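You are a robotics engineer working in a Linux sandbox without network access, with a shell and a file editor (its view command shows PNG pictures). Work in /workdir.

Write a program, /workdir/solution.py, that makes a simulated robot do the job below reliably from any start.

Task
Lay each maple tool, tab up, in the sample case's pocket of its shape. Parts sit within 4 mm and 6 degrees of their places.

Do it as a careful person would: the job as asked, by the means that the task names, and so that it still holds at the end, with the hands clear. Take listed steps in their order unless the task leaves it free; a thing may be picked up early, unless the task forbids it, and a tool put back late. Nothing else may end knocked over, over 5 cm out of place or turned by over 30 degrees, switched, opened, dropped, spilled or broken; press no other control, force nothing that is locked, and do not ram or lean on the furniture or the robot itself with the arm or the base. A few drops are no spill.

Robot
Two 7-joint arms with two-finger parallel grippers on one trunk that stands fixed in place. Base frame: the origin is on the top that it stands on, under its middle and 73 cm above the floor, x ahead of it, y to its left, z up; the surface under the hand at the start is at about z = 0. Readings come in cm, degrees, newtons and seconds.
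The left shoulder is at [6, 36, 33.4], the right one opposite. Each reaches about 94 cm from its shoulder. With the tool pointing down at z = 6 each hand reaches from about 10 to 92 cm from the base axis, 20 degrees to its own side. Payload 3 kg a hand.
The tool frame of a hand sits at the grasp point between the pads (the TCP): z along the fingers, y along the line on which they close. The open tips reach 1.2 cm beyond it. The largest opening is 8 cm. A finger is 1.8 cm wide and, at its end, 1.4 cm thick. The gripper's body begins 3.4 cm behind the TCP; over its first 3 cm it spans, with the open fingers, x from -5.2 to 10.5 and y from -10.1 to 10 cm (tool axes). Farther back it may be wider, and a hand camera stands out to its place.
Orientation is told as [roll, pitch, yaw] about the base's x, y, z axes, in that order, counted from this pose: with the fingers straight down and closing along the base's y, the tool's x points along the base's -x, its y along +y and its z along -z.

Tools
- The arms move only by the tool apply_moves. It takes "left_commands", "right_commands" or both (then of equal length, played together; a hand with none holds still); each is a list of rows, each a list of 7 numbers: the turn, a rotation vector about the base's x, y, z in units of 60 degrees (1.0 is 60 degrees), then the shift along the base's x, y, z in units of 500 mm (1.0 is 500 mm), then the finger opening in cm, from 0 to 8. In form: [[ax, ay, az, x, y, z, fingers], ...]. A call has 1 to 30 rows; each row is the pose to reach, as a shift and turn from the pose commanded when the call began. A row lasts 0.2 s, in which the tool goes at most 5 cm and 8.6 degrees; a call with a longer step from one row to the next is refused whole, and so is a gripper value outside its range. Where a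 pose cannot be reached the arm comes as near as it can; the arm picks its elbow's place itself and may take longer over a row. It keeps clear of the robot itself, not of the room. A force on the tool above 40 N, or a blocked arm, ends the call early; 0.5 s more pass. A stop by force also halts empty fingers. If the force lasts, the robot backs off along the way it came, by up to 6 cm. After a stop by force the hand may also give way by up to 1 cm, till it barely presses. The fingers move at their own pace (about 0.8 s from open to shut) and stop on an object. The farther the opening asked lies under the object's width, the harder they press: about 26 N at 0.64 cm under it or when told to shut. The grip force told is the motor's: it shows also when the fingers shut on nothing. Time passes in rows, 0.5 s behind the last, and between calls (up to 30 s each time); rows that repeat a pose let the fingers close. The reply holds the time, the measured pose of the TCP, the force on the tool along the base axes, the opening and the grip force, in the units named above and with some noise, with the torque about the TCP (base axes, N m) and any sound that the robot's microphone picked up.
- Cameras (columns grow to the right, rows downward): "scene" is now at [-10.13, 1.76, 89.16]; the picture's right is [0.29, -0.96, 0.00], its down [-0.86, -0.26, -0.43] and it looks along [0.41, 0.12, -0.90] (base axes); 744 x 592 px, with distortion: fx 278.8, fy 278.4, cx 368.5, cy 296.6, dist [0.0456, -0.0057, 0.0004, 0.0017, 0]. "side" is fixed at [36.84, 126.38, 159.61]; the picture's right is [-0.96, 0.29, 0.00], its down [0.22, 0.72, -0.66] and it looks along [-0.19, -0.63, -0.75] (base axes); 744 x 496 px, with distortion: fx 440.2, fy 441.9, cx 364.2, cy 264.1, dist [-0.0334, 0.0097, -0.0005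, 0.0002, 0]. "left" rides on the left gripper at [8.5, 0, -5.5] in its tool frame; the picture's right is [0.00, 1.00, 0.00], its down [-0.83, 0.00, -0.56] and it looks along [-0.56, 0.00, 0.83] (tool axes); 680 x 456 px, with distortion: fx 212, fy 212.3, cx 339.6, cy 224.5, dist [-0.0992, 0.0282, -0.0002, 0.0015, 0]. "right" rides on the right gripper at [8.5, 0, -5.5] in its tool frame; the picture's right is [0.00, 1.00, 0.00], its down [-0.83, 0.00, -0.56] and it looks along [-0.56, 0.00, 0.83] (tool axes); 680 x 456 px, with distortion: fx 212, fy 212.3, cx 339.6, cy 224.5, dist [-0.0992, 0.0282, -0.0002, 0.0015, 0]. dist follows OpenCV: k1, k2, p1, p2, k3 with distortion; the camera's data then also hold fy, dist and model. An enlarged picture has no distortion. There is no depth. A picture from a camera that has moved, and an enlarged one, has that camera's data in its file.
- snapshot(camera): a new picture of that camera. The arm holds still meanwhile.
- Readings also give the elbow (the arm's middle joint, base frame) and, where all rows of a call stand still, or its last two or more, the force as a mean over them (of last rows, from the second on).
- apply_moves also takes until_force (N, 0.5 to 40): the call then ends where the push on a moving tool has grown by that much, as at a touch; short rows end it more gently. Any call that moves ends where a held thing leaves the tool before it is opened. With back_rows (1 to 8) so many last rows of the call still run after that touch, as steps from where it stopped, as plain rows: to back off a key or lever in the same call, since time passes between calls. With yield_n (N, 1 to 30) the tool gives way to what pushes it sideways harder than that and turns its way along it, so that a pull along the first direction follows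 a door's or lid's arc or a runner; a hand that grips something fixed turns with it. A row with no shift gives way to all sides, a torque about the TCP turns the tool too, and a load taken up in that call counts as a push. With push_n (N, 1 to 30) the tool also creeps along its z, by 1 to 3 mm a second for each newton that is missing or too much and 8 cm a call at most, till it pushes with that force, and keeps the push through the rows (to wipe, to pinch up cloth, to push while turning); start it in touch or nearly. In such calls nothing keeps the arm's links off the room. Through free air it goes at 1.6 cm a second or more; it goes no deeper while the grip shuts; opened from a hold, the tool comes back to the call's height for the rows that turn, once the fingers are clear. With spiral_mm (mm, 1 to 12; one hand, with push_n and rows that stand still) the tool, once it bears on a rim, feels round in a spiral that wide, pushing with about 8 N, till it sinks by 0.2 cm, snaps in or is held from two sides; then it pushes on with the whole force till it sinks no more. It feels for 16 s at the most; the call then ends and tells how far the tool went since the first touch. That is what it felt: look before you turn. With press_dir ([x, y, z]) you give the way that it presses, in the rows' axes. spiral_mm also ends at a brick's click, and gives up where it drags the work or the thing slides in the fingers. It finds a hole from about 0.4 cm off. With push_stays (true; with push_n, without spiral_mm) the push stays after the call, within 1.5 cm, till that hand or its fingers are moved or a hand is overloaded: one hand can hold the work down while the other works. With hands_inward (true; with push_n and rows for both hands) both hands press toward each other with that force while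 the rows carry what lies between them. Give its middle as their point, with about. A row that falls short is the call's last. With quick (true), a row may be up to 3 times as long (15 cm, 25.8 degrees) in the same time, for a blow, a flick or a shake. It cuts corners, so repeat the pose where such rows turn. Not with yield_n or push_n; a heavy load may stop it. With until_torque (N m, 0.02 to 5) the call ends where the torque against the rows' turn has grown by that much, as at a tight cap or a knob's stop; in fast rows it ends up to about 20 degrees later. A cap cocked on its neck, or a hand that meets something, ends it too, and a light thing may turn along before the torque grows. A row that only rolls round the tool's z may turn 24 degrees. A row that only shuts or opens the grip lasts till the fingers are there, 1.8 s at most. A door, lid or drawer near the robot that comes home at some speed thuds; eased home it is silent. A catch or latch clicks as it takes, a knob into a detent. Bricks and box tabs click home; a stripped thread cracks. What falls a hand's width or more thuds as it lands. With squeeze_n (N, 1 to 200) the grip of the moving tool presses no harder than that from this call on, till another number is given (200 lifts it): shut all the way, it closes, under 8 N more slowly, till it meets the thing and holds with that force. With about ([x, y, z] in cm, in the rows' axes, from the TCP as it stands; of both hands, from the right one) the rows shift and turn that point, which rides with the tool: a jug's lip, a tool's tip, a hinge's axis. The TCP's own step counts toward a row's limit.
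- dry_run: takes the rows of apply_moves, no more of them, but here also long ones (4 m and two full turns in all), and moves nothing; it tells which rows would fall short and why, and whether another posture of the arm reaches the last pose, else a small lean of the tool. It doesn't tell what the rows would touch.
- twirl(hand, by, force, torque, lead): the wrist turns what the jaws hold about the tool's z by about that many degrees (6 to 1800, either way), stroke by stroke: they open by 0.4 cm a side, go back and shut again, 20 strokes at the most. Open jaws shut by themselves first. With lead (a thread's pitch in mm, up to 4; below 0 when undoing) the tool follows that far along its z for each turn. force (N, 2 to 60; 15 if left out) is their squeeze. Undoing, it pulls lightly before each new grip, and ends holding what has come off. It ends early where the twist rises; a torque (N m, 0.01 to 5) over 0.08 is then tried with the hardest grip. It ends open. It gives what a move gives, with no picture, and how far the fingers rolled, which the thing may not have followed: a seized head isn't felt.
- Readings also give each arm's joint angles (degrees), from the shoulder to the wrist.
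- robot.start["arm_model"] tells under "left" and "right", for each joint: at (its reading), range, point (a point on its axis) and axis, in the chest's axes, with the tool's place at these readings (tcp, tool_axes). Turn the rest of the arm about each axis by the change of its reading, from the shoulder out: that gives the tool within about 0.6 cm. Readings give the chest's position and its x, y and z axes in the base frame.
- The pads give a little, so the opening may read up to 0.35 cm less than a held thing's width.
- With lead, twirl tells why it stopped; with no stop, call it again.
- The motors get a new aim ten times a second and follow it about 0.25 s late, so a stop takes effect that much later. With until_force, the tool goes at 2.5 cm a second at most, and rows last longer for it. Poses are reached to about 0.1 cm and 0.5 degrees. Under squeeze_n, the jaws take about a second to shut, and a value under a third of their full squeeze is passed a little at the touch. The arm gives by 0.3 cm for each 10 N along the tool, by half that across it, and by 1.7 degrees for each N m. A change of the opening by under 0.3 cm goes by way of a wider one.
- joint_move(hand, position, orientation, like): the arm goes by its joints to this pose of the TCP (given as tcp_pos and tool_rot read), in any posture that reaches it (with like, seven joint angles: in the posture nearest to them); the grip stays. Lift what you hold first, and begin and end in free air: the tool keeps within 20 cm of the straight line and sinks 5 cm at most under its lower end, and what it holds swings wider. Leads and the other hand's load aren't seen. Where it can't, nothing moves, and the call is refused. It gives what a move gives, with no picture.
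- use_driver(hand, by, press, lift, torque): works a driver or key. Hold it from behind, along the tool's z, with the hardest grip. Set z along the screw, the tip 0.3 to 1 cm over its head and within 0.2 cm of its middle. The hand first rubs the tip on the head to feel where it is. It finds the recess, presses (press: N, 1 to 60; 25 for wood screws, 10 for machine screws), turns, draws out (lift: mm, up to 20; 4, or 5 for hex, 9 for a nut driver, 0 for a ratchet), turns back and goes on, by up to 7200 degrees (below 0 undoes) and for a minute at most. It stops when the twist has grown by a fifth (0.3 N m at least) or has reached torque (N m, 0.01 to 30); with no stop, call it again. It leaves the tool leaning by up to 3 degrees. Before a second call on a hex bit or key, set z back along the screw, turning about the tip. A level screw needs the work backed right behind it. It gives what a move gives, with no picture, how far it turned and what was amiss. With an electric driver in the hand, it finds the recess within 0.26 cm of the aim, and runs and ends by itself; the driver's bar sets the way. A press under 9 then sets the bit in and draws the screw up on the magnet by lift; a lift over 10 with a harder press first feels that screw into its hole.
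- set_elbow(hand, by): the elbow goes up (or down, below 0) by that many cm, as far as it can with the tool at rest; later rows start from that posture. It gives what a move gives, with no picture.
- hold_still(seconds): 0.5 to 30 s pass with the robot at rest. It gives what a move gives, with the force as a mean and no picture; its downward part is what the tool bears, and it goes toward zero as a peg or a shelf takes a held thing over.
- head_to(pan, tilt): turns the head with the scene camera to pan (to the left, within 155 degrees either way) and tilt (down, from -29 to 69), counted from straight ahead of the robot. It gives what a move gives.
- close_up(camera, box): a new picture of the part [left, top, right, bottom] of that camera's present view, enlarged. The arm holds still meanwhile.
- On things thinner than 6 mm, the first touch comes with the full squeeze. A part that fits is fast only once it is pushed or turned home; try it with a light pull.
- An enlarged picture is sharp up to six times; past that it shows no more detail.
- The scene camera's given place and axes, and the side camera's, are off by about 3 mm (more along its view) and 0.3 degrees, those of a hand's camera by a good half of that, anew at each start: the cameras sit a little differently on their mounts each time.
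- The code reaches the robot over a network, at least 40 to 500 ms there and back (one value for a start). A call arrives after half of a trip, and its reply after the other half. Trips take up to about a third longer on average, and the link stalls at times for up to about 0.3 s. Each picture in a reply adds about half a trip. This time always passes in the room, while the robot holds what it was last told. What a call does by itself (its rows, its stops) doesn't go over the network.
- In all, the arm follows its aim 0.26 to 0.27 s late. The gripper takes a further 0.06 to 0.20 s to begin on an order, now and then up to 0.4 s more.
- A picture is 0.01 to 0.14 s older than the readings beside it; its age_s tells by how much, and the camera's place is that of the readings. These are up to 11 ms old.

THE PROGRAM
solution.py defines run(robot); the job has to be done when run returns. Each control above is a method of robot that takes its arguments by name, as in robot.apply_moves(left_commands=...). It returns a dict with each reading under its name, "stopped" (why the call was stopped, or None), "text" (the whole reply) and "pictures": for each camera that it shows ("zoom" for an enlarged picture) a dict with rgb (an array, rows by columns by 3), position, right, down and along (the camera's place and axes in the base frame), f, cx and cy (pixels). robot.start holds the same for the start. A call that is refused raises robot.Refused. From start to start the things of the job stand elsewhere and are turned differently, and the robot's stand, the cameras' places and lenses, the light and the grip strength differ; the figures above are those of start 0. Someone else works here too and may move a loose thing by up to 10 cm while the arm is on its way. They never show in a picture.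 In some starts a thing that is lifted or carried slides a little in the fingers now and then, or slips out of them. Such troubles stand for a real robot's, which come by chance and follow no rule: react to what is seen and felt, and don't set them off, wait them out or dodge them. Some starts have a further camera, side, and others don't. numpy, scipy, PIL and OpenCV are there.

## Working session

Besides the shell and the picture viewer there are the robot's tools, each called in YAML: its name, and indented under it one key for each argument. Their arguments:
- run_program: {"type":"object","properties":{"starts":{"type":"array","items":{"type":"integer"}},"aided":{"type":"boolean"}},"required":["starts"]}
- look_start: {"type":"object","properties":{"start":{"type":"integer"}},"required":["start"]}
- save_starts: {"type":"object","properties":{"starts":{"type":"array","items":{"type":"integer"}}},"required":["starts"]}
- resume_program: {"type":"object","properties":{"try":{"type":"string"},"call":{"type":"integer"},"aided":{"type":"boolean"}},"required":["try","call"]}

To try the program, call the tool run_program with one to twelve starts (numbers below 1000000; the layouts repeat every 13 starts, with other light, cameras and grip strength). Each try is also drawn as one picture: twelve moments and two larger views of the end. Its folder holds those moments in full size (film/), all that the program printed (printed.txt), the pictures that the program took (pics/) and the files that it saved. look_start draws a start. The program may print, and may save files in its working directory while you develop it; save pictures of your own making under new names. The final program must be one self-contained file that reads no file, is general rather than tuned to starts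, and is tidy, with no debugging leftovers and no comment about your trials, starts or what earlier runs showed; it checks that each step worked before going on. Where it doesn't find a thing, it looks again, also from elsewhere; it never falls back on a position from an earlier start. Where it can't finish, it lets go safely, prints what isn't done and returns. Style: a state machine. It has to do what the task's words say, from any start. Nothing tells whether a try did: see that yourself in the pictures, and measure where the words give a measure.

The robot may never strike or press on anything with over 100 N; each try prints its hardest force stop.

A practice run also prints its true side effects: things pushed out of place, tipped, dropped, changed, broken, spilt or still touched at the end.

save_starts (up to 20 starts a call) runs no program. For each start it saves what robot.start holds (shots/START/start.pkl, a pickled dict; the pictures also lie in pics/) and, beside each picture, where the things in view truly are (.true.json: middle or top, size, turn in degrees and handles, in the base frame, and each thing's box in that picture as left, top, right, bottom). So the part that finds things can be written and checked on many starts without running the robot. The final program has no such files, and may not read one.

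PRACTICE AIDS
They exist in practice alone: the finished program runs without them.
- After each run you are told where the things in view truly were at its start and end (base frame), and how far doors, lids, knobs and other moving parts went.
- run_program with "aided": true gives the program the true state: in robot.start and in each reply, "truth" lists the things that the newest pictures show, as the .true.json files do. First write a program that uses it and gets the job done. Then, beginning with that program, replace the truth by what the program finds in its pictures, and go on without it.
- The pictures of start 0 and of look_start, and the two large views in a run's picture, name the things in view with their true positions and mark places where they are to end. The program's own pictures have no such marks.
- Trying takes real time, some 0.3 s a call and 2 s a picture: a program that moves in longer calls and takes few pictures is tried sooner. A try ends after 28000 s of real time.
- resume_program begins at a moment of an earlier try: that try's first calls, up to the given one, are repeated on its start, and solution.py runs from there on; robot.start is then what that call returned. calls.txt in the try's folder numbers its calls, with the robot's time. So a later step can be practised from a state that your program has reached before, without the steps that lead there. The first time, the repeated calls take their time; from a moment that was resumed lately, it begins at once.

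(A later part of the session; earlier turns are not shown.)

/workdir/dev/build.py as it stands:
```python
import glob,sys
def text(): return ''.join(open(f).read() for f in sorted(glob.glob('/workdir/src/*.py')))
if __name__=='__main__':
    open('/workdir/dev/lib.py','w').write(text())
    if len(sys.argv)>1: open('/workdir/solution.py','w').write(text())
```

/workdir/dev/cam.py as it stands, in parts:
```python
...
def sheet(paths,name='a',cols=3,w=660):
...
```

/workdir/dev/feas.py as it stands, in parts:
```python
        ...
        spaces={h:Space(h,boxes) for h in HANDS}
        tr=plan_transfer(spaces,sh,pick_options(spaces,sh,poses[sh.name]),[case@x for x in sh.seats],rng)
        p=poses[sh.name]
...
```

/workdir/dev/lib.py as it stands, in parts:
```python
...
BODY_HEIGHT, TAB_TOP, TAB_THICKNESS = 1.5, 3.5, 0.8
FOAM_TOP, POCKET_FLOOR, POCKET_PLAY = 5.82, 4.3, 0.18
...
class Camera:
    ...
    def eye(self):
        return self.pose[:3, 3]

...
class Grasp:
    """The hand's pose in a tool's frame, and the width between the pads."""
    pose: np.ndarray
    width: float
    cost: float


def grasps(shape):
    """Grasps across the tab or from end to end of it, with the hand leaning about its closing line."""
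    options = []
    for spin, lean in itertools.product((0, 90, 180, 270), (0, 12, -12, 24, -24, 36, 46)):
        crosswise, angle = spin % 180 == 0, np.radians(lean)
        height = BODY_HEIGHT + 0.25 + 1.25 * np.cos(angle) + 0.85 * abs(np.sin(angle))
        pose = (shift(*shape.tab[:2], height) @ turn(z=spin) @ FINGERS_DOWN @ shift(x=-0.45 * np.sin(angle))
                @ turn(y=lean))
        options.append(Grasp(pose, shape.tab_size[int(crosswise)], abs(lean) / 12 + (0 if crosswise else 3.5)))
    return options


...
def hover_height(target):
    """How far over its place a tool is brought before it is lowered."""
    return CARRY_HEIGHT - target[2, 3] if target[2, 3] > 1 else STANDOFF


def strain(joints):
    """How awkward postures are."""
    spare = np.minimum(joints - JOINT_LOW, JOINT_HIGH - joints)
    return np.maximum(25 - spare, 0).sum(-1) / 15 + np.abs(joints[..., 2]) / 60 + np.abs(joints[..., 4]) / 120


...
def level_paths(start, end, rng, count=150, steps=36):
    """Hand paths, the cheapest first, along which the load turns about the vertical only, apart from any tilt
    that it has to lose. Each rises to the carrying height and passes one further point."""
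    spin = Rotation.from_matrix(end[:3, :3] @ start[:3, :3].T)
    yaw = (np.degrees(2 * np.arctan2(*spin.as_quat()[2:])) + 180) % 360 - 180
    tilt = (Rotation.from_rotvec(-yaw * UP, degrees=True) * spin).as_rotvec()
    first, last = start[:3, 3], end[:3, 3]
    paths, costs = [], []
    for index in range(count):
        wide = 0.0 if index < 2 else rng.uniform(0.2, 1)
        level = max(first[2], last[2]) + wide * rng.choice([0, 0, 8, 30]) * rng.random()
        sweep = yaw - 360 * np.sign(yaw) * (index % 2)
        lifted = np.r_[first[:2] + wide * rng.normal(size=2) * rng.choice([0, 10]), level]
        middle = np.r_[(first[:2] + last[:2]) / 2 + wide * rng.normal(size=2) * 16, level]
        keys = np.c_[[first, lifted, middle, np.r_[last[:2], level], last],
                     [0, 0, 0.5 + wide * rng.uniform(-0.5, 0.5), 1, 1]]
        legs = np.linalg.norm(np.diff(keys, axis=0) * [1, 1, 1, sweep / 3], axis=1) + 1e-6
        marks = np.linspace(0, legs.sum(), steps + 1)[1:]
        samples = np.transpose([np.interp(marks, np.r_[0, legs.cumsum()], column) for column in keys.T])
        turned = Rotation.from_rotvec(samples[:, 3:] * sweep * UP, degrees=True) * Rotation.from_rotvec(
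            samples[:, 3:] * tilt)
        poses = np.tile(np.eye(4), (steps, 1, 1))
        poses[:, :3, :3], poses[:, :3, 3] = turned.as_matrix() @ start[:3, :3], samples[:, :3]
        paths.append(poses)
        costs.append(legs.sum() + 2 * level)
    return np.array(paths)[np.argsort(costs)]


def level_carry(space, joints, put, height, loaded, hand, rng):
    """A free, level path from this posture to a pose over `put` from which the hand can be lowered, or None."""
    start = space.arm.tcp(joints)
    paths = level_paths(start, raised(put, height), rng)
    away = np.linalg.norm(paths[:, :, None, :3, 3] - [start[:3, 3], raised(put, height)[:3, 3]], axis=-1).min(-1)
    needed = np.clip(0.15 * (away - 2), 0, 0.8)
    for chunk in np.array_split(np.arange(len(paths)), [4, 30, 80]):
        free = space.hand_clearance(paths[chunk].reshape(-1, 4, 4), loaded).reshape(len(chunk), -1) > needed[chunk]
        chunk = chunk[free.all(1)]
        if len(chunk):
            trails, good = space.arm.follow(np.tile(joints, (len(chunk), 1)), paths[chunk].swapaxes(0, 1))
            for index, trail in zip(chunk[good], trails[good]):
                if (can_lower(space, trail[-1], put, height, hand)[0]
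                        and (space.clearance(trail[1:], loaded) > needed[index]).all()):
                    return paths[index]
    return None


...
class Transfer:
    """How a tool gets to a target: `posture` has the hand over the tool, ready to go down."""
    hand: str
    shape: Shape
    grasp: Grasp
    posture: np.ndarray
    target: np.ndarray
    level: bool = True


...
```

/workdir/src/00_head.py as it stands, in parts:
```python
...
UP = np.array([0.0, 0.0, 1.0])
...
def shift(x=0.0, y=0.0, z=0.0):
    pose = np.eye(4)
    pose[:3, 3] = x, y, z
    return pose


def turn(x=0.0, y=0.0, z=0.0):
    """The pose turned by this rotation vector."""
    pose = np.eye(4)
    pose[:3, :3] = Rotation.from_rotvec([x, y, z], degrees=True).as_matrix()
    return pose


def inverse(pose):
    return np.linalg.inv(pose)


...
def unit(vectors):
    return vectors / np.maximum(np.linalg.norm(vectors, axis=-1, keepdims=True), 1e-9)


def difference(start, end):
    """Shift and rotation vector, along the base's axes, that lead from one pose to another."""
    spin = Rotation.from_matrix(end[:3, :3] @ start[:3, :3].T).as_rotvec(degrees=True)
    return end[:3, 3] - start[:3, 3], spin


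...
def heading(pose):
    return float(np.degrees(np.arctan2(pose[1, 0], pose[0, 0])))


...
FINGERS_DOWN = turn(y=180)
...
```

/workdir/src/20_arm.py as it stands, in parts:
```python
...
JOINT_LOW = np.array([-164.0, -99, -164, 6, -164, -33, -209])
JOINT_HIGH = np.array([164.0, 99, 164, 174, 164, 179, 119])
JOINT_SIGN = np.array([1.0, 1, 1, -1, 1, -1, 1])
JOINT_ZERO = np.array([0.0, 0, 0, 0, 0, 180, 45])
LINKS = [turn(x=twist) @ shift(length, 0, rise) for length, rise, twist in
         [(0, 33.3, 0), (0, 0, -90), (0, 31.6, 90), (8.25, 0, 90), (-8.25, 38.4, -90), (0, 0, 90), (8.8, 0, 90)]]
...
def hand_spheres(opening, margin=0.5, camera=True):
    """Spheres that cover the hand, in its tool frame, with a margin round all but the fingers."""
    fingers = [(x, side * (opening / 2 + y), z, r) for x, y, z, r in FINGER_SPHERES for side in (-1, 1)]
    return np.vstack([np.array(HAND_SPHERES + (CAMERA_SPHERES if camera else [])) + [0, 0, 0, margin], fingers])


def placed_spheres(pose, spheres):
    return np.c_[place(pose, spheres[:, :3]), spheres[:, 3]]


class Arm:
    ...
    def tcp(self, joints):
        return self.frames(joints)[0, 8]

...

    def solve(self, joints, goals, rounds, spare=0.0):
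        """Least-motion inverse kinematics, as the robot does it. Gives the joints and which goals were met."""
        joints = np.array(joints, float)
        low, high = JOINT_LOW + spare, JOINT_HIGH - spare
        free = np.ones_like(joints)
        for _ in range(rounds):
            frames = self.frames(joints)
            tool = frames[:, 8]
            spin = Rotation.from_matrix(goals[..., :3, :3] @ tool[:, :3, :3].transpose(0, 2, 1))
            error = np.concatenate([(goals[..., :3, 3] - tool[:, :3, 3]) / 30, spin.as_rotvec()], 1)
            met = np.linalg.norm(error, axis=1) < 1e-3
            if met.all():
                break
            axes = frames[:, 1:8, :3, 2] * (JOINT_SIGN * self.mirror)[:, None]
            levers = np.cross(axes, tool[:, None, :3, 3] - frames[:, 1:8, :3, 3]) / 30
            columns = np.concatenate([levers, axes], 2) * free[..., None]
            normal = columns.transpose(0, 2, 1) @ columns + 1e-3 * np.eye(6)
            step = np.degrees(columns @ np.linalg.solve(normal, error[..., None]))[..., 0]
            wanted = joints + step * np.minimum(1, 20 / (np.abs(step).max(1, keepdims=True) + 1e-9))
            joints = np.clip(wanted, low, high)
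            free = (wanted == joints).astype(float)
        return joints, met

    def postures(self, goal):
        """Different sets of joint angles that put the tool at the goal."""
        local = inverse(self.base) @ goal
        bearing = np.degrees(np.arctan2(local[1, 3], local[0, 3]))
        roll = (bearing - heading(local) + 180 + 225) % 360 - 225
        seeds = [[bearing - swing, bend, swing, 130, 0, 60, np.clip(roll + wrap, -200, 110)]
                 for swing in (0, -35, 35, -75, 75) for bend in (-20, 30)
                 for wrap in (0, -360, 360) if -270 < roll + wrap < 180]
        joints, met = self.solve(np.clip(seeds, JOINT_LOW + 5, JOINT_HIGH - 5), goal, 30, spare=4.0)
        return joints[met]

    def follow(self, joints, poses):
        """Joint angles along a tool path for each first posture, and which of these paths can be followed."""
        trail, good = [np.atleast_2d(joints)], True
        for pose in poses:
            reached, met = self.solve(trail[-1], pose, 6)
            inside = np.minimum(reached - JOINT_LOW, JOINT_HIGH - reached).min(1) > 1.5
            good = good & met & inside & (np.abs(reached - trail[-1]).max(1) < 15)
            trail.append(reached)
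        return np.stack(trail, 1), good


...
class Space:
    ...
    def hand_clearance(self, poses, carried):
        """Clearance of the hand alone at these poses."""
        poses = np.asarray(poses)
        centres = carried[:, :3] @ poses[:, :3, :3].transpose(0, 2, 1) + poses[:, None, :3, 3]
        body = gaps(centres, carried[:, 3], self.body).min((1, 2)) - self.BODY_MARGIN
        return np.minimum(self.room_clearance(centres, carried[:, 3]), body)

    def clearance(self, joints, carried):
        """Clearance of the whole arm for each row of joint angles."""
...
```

```bash
cd /workdir; python3 - <<'EOF'
p='src/20_arm.py';s=open(p).read()
a=s.index('    def postures(self, goal)');b=s.index('    def follow(')
s=s[:a]+'''    def postures(self, goals):
        """Different sets of joint angles that put the tool at the goals, and the index of each one's goal."""
        seeds, owners = [], []
        for index, local in enumerate(inverse(self.base) @ goals):
            bearing = np.degrees(np.arctan2(local[1, 3], local[0, 3]))
            roll = (bearing - heading(local) + 180 + 225) % 360 - 225
            for (swing, bend), wrap in itertools.product(POSTURE_SEEDS, (0, -360, 360)):
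                if -260 < roll + wrap < 170:
                    seeds.append([bearing - swing, bend, swing, 130, 0, 60, roll + wrap])
                    owners.append(index)
        seeds, owners = np.clip(np.reshape(seeds, (-1, 7)), JOINT_LOW + 8, JOINT_HIGH - 8), np.array(owners, int)
        joints, met = self.solve(seeds, goals[owners], 30, spare=4.0)
        return joints[met], owners[met]

'''+s[b:]
a=s.index('    def solve(self');b=s.index('    def postures(')
s=s[:a]+'''    def solve(self, joints, goals, rounds, spare=0.0):
        """Least-motion inverse kinematics, as the robot does it. Gives the joints and which goals were met."""
        joints = np.array(joints, float)
        goals = np.broadcast_to(goals, (len(joints), 4, 4))
        free, met = np.ones_like(joints), np.zeros(len(joints), bool)
        for _ in range(rounds):
            rows = np.flatnonzero(~met)
            if not len(rows):
                break
            frames = self.frames(joints[rows])
            tool = frames[:, 8]
            error = np.c_[(goals[rows, :3, 3] - tool[:, :3, 3]) / 30,
                          rotation_vectors(goals[rows, :3, :3] @ tool[:, :3, :3].transpose(0, 2, 1))]
            met[rows] = np.linalg.norm(error, axis=1) < 1e-3
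            axes = frames[:, 1:8, :3, 2] * (JOINT_SIGN * self.mirror)[:, None]
            levers = np.cross(axes, tool[:, None, :3, 3] - frames[:, 1:8, :3, 3]) / 30
            columns = np.concatenate([levers, axes], 2) * free[rows, :, None]
            normal = columns.transpose(0, 2, 1) @ columns + 1e-3 * np.eye(6)
            step = np.degrees(columns @ np.linalg.solve(normal, error[..., None]))[..., 0]
            wanted = joints[rows] + step * np.minimum(1, 20 / (np.abs(step).max(1, keepdims=True) + 1e-9))
            joints[rows] = np.clip(wanted, JOINT_LOW + spare, JOINT_HIGH - spare)
            free[rows] = wanted == joints[rows]
        return joints, met

'''+s[b:]
s=s.replace('''LINKS = [''','''POSTURE_SEEDS = [(0, -20), (0, 30), (-30, 30), (30, 30), (-40, -20), (40, -20), (-75, 30), (75, 30)]
LINKS = [''')
open(p,'w').write(s)
p='src/00_head.py';s=open(p).read()
s=s.replace('''def difference(''','''def rotation_vectors(matrices):
    """Rotation vectors in radians for a stack of rotation matrices."""
    axes = (matrices - matrices.transpose(0, 2, 1))[:, [2, 0, 1], [1, 2, 0]]
    angles = np.arctan2(np.linalg.norm(axes, axis=1), np.trace(matrices, axis1=1, axis2=2) - 1)
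    return np.where(angles[:, None] > 3.14159, UP, unit(axes)) * angles[:, None]


def difference(''')
open(p,'w').write(s)
EOF
cat > src/50_plan.py <<'EOF'


# ---------------------------------------------------------------- planning grasps and carries

STANDOFF = 4.0
CARRY_HEIGHT = POCKET_FLOOR + TAB_TOP + 1.3
PICK_PLAY, RELEASE_PLAY = 1.8, 0.9


@dataclass(eq=False)
class Grasp:
    """The hand's pose in a tool's frame, and the width between the pads."""
    pose: np.ndarray
    width: float
    cost: float


def grasps(shape, skews=(0,)):
    """Grasps across the tab or from end to end of it, with the hand leaning about its closing line.

    A skewed grasp comes at the tab from an angle, and the closing jaws turn the tool into line."""
    options = []
    for spin, lean, slack, skew in itertools.product(
            (0, 90, 180, 270), (0, 10, -10, 20, -20, 30, -30, 40, 50), (0, 0.7), skews):
        crosswise, angle = spin % 180 == 0, np.radians(lean)
        if crosswise or not skew:
            height = BODY_HEIGHT + 0.25 + slack + 1.25 * np.cos(angle) + 0.85 * abs(np.sin(angle))
            pose = (shift(*shape.tab[:2], height) @ turn(z=spin + skew) @ FINGERS_DOWN
                    @ shift(x=-(0.45 + slack) * np.sin(angle)) @ turn(y=lean))
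            width = (shape.tab_size[int(crosswise)] + 1.8 * abs(np.sin(np.radians(skew)))) / np.cos(np.radians(skew))
            cost = abs(lean) / 12 + 2.5 * slack + abs(skew) / 8 + (0 if crosswise else 3)
            options.append(Grasp(pose, width, cost))
    return options


def raised(poses, height):
    return shift(z=height) @ poses


def hover_height(target):
    """How far over its place a tool is brought before it is lowered."""
    return CARRY_HEIGHT - target[2, 3] if target[2, 3] > 1 else STANDOFF


def strain(joints):
    """How awkward postures are."""
    spare = np.minimum(joints - JOINT_LOW, JOINT_HIGH - joints)
    return np.maximum(20 - spare, 0).sum(-1) / 12 + np.abs(joints[..., 2]) / 60 + np.abs(joints[..., 4]) / 120


def can_lower(space, joints, poses, height, hand):
    """Which postures, with the hand at this height over the poses, can take it straight down there."""
    trails, good = space.arm.follow(joints, [raised(poses, height * share) for share in (0.6, 0.25, 0)])
    if good.any():
        good[good] = space.clearance(trails[good][:, [0, 1, 3]].reshape(-1, 7), hand).reshape(-1, 3).min(1) > 0
    return good


def reach_options(spaces, options, pose, height, play):
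    """For each hand and grasp of a tool at this pose: postures over it from which the hand can go down."""
    found = {}
    for (hand, space), width in itertools.product(spaces.items(), {grasp.width for grasp in options}):
        spheres, alike = hand_spheres(width + play), [grasp for grasp in options if grasp.width == width]
        poses = pose @ np.array([grasp.pose for grasp in alike])
        free = np.minimum(space.hand_clearance(poses, spheres), space.hand_clearance(raised(poses, height), spheres))
        free = np.flatnonzero(free > 0)
        joints, owners = space.arm.postures(raised(poses[free], height))
        good = can_lower(space, joints, poses[free[owners]], height, spheres)
        for index in np.argsort(strain(joints)):
            if good[index]:
                known = found.setdefault((hand, alike[free[owners[index]]]), [])
                if all(np.abs(joints[index] - posture).max() > 20 for posture in known):
                    known.append(joints[index])
    return found


def level_paths(start, end, rng, count=120, steps=36):
    """Hand paths, the cheapest first, along which the load turns about the vertical only, apart from any tilt
    that it has to lose. Each rises to the carrying height and passes one further point."""
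    spin = Rotation.from_matrix(end[:3, :3] @ start[:3, :3].T)
    yaw = (np.degrees(2 * np.arctan2(*spin.as_quat()[2:])) + 180) % 360 - 180
    tilt = (Rotation.from_rotvec(-yaw * UP, degrees=True) * spin).as_rotvec()
    first, last = start[:3, 3], end[:3, 3]
    paths, costs = [], []
    for index in range(count):
        wide = 0.0 if index < 2 else rng.uniform(0.2, 1)
        level = max(first[2], last[2]) + wide * rng.choice([0, 0, 8, 30]) * rng.random()
        sweep = yaw - 360 * np.sign(yaw) * (index % 2)
        lifted = np.r_[first[:2] + wide * rng.normal(size=2) * rng.choice([0, 10]), level]
        middle = np.r_[(first[:2] + last[:2]) / 2 + wide * rng.normal(size=2) * 16, level]
        keys = np.c_[[first, lifted, middle, np.r_[last[:2], level], last],
                     [0, 0, 0.5 + wide * rng.uniform(-0.5, 0.5), 1, 1]]
        legs = np.linalg.norm(np.diff(keys, axis=0) * [1, 1, 1, sweep / 3], axis=1) + 1e-6
        marks = np.linspace(0, legs.sum(), steps + 1)[1:]
        samples = np.transpose([np.interp(marks, np.r_[0, legs.cumsum()], column) for column in keys.T])
        turned = Rotation.from_rotvec(samples[:, 3:] * sweep * UP, degrees=True) * Rotation.from_rotvec(
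            samples[:, 3:] * tilt)
        poses = np.tile(np.eye(4), (steps, 1, 1))
        poses[:, :3, :3], poses[:, :3, 3] = turned.as_matrix() @ start[:3, :3], samples[:, :3]
        paths.append(poses)
        costs.append(legs.sum() + 2 * level)
    return np.array(paths)[np.argsort(costs)]


def level_carry(space, joints, put, height, loaded, hand, rng):
    """A free, level path from this posture to a pose over `put` from which the hand can be lowered, or None."""
    start, end = space.arm.tcp(joints), raised(put, height)
    paths = level_paths(start, end, rng)
    away = np.linalg.norm(paths[:, :, None, :3, 3] - [start[:3, 3], end[:3, 3]], axis=-1).min(-1)
    needed = np.clip(0.15 * (away - 2), 0, 0.8)
    for chunk in np.array_split(np.arange(len(paths)), [6, 50]):
        trails, good = space.arm.follow(np.tile(joints, (len(chunk), 1)), paths[chunk].swapaxes(0, 1))
        good[good] = can_lower(space, trails[good, -1], put, height, hand)
        for index, trail in zip(chunk[good], trails[good]):
            if all((space.clearance(trail[1:][part], loaded) > needed[index][part]).all()
                   for part in (np.s_[2::6], np.s_[:])):
                return paths[index]
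    return None


def loaded_spheres(shape, grasp_pose, width):
    return np.vstack([hand_spheres(width), placed_spheres(inverse(grasp_pose), shape.spheres)])


@dataclass
class Transfer:
    """How a tool gets to a target: `posture` has the hand over the tool, ready to go down."""
    hand: str
    shape: Shape
    grasp: Grasp
    posture: np.ndarray
    target: np.ndarray
    cost: float


def transfers(shape, picks, puts, target):
    """The transfers that have a hand and a grasp in common at both ends."""
    return [Transfer(hand, shape, grasp, posture, target, grasp.cost + strain(posture) + strain(puts[hand, grasp][0]))
            for (hand, grasp), postures in picks.items() if (hand, grasp) in puts for posture in postures[:2]]


def best_transfer(spaces, options, rng, patience=10):
    """The cheapest of the transfers that has a level carry, or None."""
    for option in sorted(options, key=lambda option: option.cost)[:patience]:
        grasp = option.grasp
        if level_carry(spaces[option.hand], option.posture, option.target @ grasp.pose, hover_height(option.target),
                       loaded_spheres(option.shape, grasp.pose, grasp.width),
                       hand_spheres(grasp.width + RELEASE_PLAY), rng) is not None:
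            return option
    return None
EOF
cd dev; python3 build.py; python3 - <<'EOF'
s=open('feas.py').read()
a=s.index("        tr=plan_transfer")
s=s[:a]+'''        p=poses[sh.name];G=grasps(sh)
        picks=reach_options(spaces,G,p,STANDOFF,PICK_PLAY)
        opts=[];np_=0
        for x in sh.seats:
            puts=reach_options(spaces,G,case@x,hover_height(case@x),RELEASE_PLAY);np_+=len(puts)
            opts+=transfers(sh,picks,puts,case@x)
        t1=time.time()
        tr=best_transfer(spaces,opts,rng)
        tm=(round(t1-t0,1),round(time.time()-t1,1))
        if not picks:
            pk=reach_options(spaces,grasps(sh,(-15,15,-30,30,-45,45)),p,STANDOFF,PICK_PLAY)
            print(s,sh.name,p[:2,3],round(heading(p)),'NO PICK; skewed',sorted((round(g.cost,1),h) for h,g in pk)[:4])
        elif tr is None: print(s,sh.name,p[:2,3],round(heading(p)),'NONE; picks',len(picks),'puts',np_,'opts',len(opts),tm)
        elif tr.cost>4: print(s,sh.name,p[:2,3],round(heading(p)),tr.hand,round(tr.grasp.cost,1),round(tr.cost,1),tr.posture,np_,tm)
        poses[sh.name]=case@sh.seats[0]
'''
open('feas.py','w').write(s)
EOF
export OMP_NUM_THREADS=1 OPENBLAS_NUM_THREADS=1; (python3 feas.py 0 1 2 3 4 5 > /tmp/f1.txt &  python3 feas.py 6 7 8 9 10 11 12 > /tmp/f2.txt; wait); cat /tmp/f1.txt /tmp/f2.txt
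```

```text
0 stubby driver [ 16.8 -25. ] -55 NONE; picks 37 puts 14 opts 0 (0.3, 0.0)
0 mallet [12.  51.7] -26 NONE; picks 8 puts 26 opts 0 (0.2, 0.0)
0 open spanner [ 27.8 -21. ] 85 left 3.8 5.8 [  68.1   34.8   -0.6  109.1   14.    41.6 -128.4] 16 (0.5, 0.1)
0 ring spanner [32.1 45.6] 144 left 1.7 6.1 [-28.1  -0.9  13.9 169.5  96.1  15.5  35.3] 81 (0.5, 0.2)
0 tape measure [13.4 61.1] 9 left 2.5 4.4 [-55.8   0.6  -9.2 166.3 -41.4  38.7 -17.6] 92 (0.5, 0.1)
0 clamp [32.  74.8] 57 left 3.4 4.9 [-58.1  21.4  -0.2 129.3  -0.5  49.3  -0.9] 55 (0.5, 0.1)
1 stubby driver [ 11.6 -50.9] -120 NONE; picks 6 puts 34 opts 0 (0.2, 0.0)
1 mallet [ 4.6 20.1] -108 NONE; picks 22 puts 23 opts 0 (0.2, 0.0)
1 open spanner [ 21.9 -36.6] 150 NONE; picks 8 puts 18 opts 0 (0.2, 0.0)
1 tape measure [18.7 29.6] 45 right 5.5 7.2 [ 60.1  39.5  18.3 108.7  39.6  23.5  82.6] 96 (0.5, 0.2)
1 clamp [14.2 -3.1] 96 NO PICK; skewed []
1 dusting brush [ 52.8 -25.3] -55 NO PICK; skewed []
1 pocket level [59.  -4.4] -92 NO PICK; skewed []
1 angle key [ 24.1 -51.1] -123 right 4.7 6.3 [-38.5  -2.3  -0.9 169.5  -4.1  32.7  -2.5] 128 (0.6, 0.3)
2 mallet [24.6 49.4] 70 left 5.5 8.1 [-20.7  -1.   -7.4 168.4 -36.1  39.5 -14.6] 26 (0.3, 0.1)
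2 open spanner [ 17.8 -24.1] -106 NONE; picks 42 puts 16 opts 0 (0.3, 0.0)
2 clamp [40.1 57.5] 6 left 3.4 5.0 [-28.4  14.4  -3.8 141.6 -11.5  42.7 -16.5] 55 (0.7, 0.1)
2 angle key [ 9.7 -9.3] 69 NONE; picks 33 puts 43 opts 0 (0.4, 0.0)
3 stubby driver [ 24.1 -20.3] 72 left 3.0 4.0 [  73.9   34.1    0.   111.9    0.    34.  -124.1] 29 (0.6, 0.1)
3 mallet [ 8.1 21. ] -116 right 3.0 4.3 [ 89.   27.3  -0.5 124.7   0.5  28.  114. ] 26 (0.3, 0.0)
3 open spanner [  4.4 -15.3] 4 left 3.8 5.5 [  51.6   31.7   38.7  125.5  -28.3   43.  -155.1] 18 (0.2, 0.2)
3 clamp [25.9 62.9] -103 left 3.0 4.9 [-51.2   5.5   0.  164.4   0.   10.1 -64.2] 74 (0.6, 0.2)
3 pocket level [57.8 28.9] 107 NONE; picks 2 puts 236 opts 6 (0.8, 1.3)
3 angle key [ 28.8 -34.6] -10 left 2.5 4.1 [65.1 68.9 -0.  46.4 24.4 83.6 48.3] 78 (0.7, 0.0)
4 stubby driver [ 11.8 -21.8] 123 left 5.5 7.1 [ 78.6  32.2   1.1 116.5  57.5  32.5  62.6] 33 (0.2, 0.1)
4 mallet [12.2  5.9] 81 NONE; picks 8 puts 26 opts 0 (0.1, 0.0)
4 open spanner [ 22.8 -35.2] -91 NONE; picks 17 puts 18 opts 0 (0.2, 0.0)
4 clamp [26.2 49.3] -84 left 4.7 6.3 [-27.1  -0.8  -3.5 167.5 -15.4  32.5 -10.2] 76 (0.5, 0.1)
5 stubby driver [ 33.2 -35.1] -101 left 4.8 5.1 [67.8 51.6  0.  78.1  0.  50.3 56.8] 34 (0.4, 0.1)
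5 mallet [ 5.3 22.1] -143 NONE; picks 21 puts 24 opts 0 (0.2, 0.0)
5 open spanner [ 24.5 -34.5] 113 left 3.8 5.0 [ 46.1  58.2  36.5  80.6 -26.9  50.2 -71.7] 18 (0.4, 0.1)
5 ring spanner [52.6 18.1] 176 left 3.8 5.4 [-19.9  25.5  35.4 138.3 -13.8  19.4 -68.5] 116 (0.7, 0.1)
5 pliers [ 33.  -52.6] -32 right 0.8 4.5 [ -31.6    3.6    0.   162.7    0.2   23.6 -179.8] 97 (0.6, 0.3)
5 tape measure [26.3 48.3] -117 left 2.5 4.4 [-42.    1.2   4.2 164.9  18.2  42.9   8.8] 96 (0.6, 0.1)
5 magnifier [  8.9 -60.2] 179 right 5.1 7.1 [-60.   -1.1  -8.5 169.2 -56.2  45.8 -15.3] 120 (0.6, 1.7)
5 clamp [34.7 38.2] -86 left 3.8 5.0 [  -5.5    1.8   -0.2  165.6   -0.7   22.6 -181. ] 74 (0.6, 0.1)
5 dusting brush [  1.9 -20.4] 139 left 3.8 4.5 [ 67.6  30.7  22.  125.5 -12.3  19.  -33.5] 91 (0.6, 0.0)
6 stubby driver [  9.6 -55.3] -123 NONE; picks 10 puts 34 opts 0 (0.3, 0.0)
6 open spanner [ 33.3 -73.1] 153 right 3.8 4.5 [-56.2  16.3   0.7 145.1 -33.7  16.4  93.7] 18 (0.4, 0.1)
6 pliers [ 25.3 -49.5] -63 right 3.3 5.6 [-46.9   7.2   3.4 157.8  14.9  54.1   6.6] 86 (0.6, 0.0)
6 tape measure [15.1 23.4] 30 right 3.8 6.2 [ 80.5  30.3   1.1 121.4  15.8  21.1 -53. ] 92 (0.4, 0.0)
6 clamp [12.9 13.8] -2 right 3.4 5.9 [ 53.5  27.   32.9 128.5 -56.8  42.2 -46.8] 50 (0.5, 0.1)
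6 dusting brush [ 46.1 -45.1] 145 right 4.2 6.7 [-55.1  28.3  37.2 127.5  -9.1  59.   24.7] 52 (0.6, 0.5)
6 try square [52.6  4.9] 12 left 3.8 5.2 [  4.9  28.5  23.6 129.6  -9.9  18.1 -43.4] 41 (0.8, 0.6)
7 mallet [ 7.  57.5] -168 left 6.3 8.0 [-95.3   5.    1.3 161.5   6.2  53.4   2.4] 26 (0.2, 0.3)
7 open spanner [14.8 -8. ] 103 right 3.8 5.6 [  68.1   -0.     6.3  169.3   30.    17.8 -147.7] 16 (0.3, 0.1)
7 ring spanner [62.  53.1] 114 left 1.7 4.1 [-18.1  30.7  -1.8 117.6  37.2  36.1  63. ] 81 (0.7, 0.5)
7 plumb bob [24.3 48.5] -33 left 2.5 6.8 [ 53.5 -28.  -87.8 170.  -69.9  60.    0.2] 96 (0.6, 0.3)
7 clamp [54.8 40. ] 113 NO PICK; skewed []
7 angle key [ 19.4 -24.8] 37 right 3.3 5.0 [ 40.4   1.3   0.6 167.4   3.3  51.3   1. ] 43 (0.5, 0.1)
7 try square [36.1 43.2] -180 right 5.6 6.8 [  54.5   73.6   31.8   46.3  -31.1   56.9 -192.1] 119 (0.5, 0.2)
8 mallet [21.7 45.8] 3 NONE; picks 12 puts 26 opts 0 (0.2, 0.0)
8 open spanner [ 11.9 -21.5] -78 NONE; picks 12 puts 18 opts 0 (0.2, 0.0)
8 tape measure [ 5.6 23. ] 4 right 3.8 4.9 [ 59.4  33.7  28.1 122.8 -39.1  21.   24.1] 98 (0.5, 0.0)
8 magnifier [ 19.5 -50.6] 78 right 5.9 7.3 [-70.1   4.7   4.  165.1  31.6  58.3   7.3] 123 (0.5, 0.1)
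8 angle key [ 19.6 -36.9] -63 left 5.5 6.7 [42.6 61.9 41.1 82.1 -8.1 42.5 97.6] 118 (0.7, 0.2)
9 mallet [11.8 23.6] 2 right 3.8 4.2 [ 82.9  30.3   0.5 122.9   4.3  17.  -12.7] 26 (0.2, 0.0)
9 open spanner [ 22.9 -30. ] -82 NONE; picks 30 puts 18 opts 0 (0.2, 0.0)
9 ring spanner [61.7 24.8] 125 left 0.8 4.7 [-26.9  33.3  33.8 126.5 -28.3  21.  -27.4] 114 (0.7, 0.9)
9 tape measure [28.3 43. ] -143 left 2.5 4.5 [-24.2   1.4   2.5 164.5  11.   43.7   5.4] 98 (0.6, 0.1)
9 pocket level [56.1  7.7] -46 NO PICK; skewed []
9 angle key [ 50.  -19.5] 70 NO PICK; skewed []
10 stubby driver [  2.5 -15.2] -71 NONE; picks 10 puts 14 opts 0 (0.2, 0.0)
10 mallet [22.3 46.4] -19 NONE; picks 8 puts 26 opts 0 (0.2, 0.0)
10 open spanner [14.  -1.9] -95 NONE; picks 12 puts 16 opts 0 (0.1, 0.0)
10 ring spanner [ 2.8 53.5] 158 left 4.2 6.4 [-126.9    5.3    4.   166.8   31.5   56.4    5.8] 81 (0.4, 0.2)
10 clamp [36.8 54.6] -113 left 3.4 5.9 [-34.2   7.9  -2.7 155.6 -95.9   9.6 -55.3] 55 (0.6, 0.1)
10 angle key [ 34.1 -31.2] 162 right 1.7 4.1 [  -0.1    1.9   -0.3  164.7 -133.7    8.2  -29.4] 43 (0.9, 0.4)
11 mallet [26.6 34.7] 172 left 7.2 10.8 [-143.1   71.7   61.   170.   -60.    61.    83.4] 26 (0.3, 0.2)
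11 open spanner [  8.6 -16.1] 107 left 6.3 8.0 [ 82.8  25.5  -4.3 128.4  67.9  45.8  38.1] 18 (0.4, 0.2)
11 angle key [ 21.5 -53.3] 8 right 3.3 5.7 [-25.5   3.2  -6.1 164.7 -32.1  49.6 -10.5] 118 (0.6, 0.2)
12 stubby driver [ 37.2 -36.6] 99 right 3.0 4.8 [  -6.6    2.5   -0.   169.6    0.     7.9 -195.6] 34 (0.5, 0.1)
12 mallet [20.6 25.6] 40 right 3.8 5.0 [ 74.6  36.    0.7 109.9  16.   29.3 -68.5] 23 (0.3, 0.1)
12 open spanner [ 22. -56.] -153 NONE; picks 34 puts 18 opts 4 (0.3, 0.7)
12 tape measure [10.8  6.6] -13 left 4.2 5.5 [ 62.2   2.9   9.5 161.   40.5  40.3  22. ] 96 (0.4, 0.0)
12 clamp [33.  42.3] 82 right 3.4 4.1 [  59.1   60.9   17.7   70.1  -18.7   31.9 -182.3] 74 (0.6, 0.1)
12 angle key [  5.5 -23.1] -54 left 4.7 5.4 [ 85.1  29.1   4.4 123.3  42.5  21.3 -94.3] 128 (0.6, 0.0)
```

```bash
cd /workdir/dev; ls ../runs/003_start9/pics/*.png ../runs/004_start7/pics/*.png | xargs -n1 basename | tr '\n' ' '; python3 -c "
from cam import *
import glob
ps=sorted(glob.glob('../runs/003_start9/pics/*.png'))+sorted(glob.glob('../runs/004_start7/pics/*.png'))
sheet(ps[:48],'a',6,330)
"
```

```text
000_left.png 000_right.png 000_scene.png 000_side.png 001_zoom.png 002_zoom.png 003_zoom.png 004_zoom.png 006_zoom.png 000_left.png 000_right.png 000_scene.png 000_side.png 001_zoom.png 005_zoom.png 006_zoom.png 007_zoom.png 011_left.png 013_left.png 019_right.png 020_scene.png 022_scene.png 
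```

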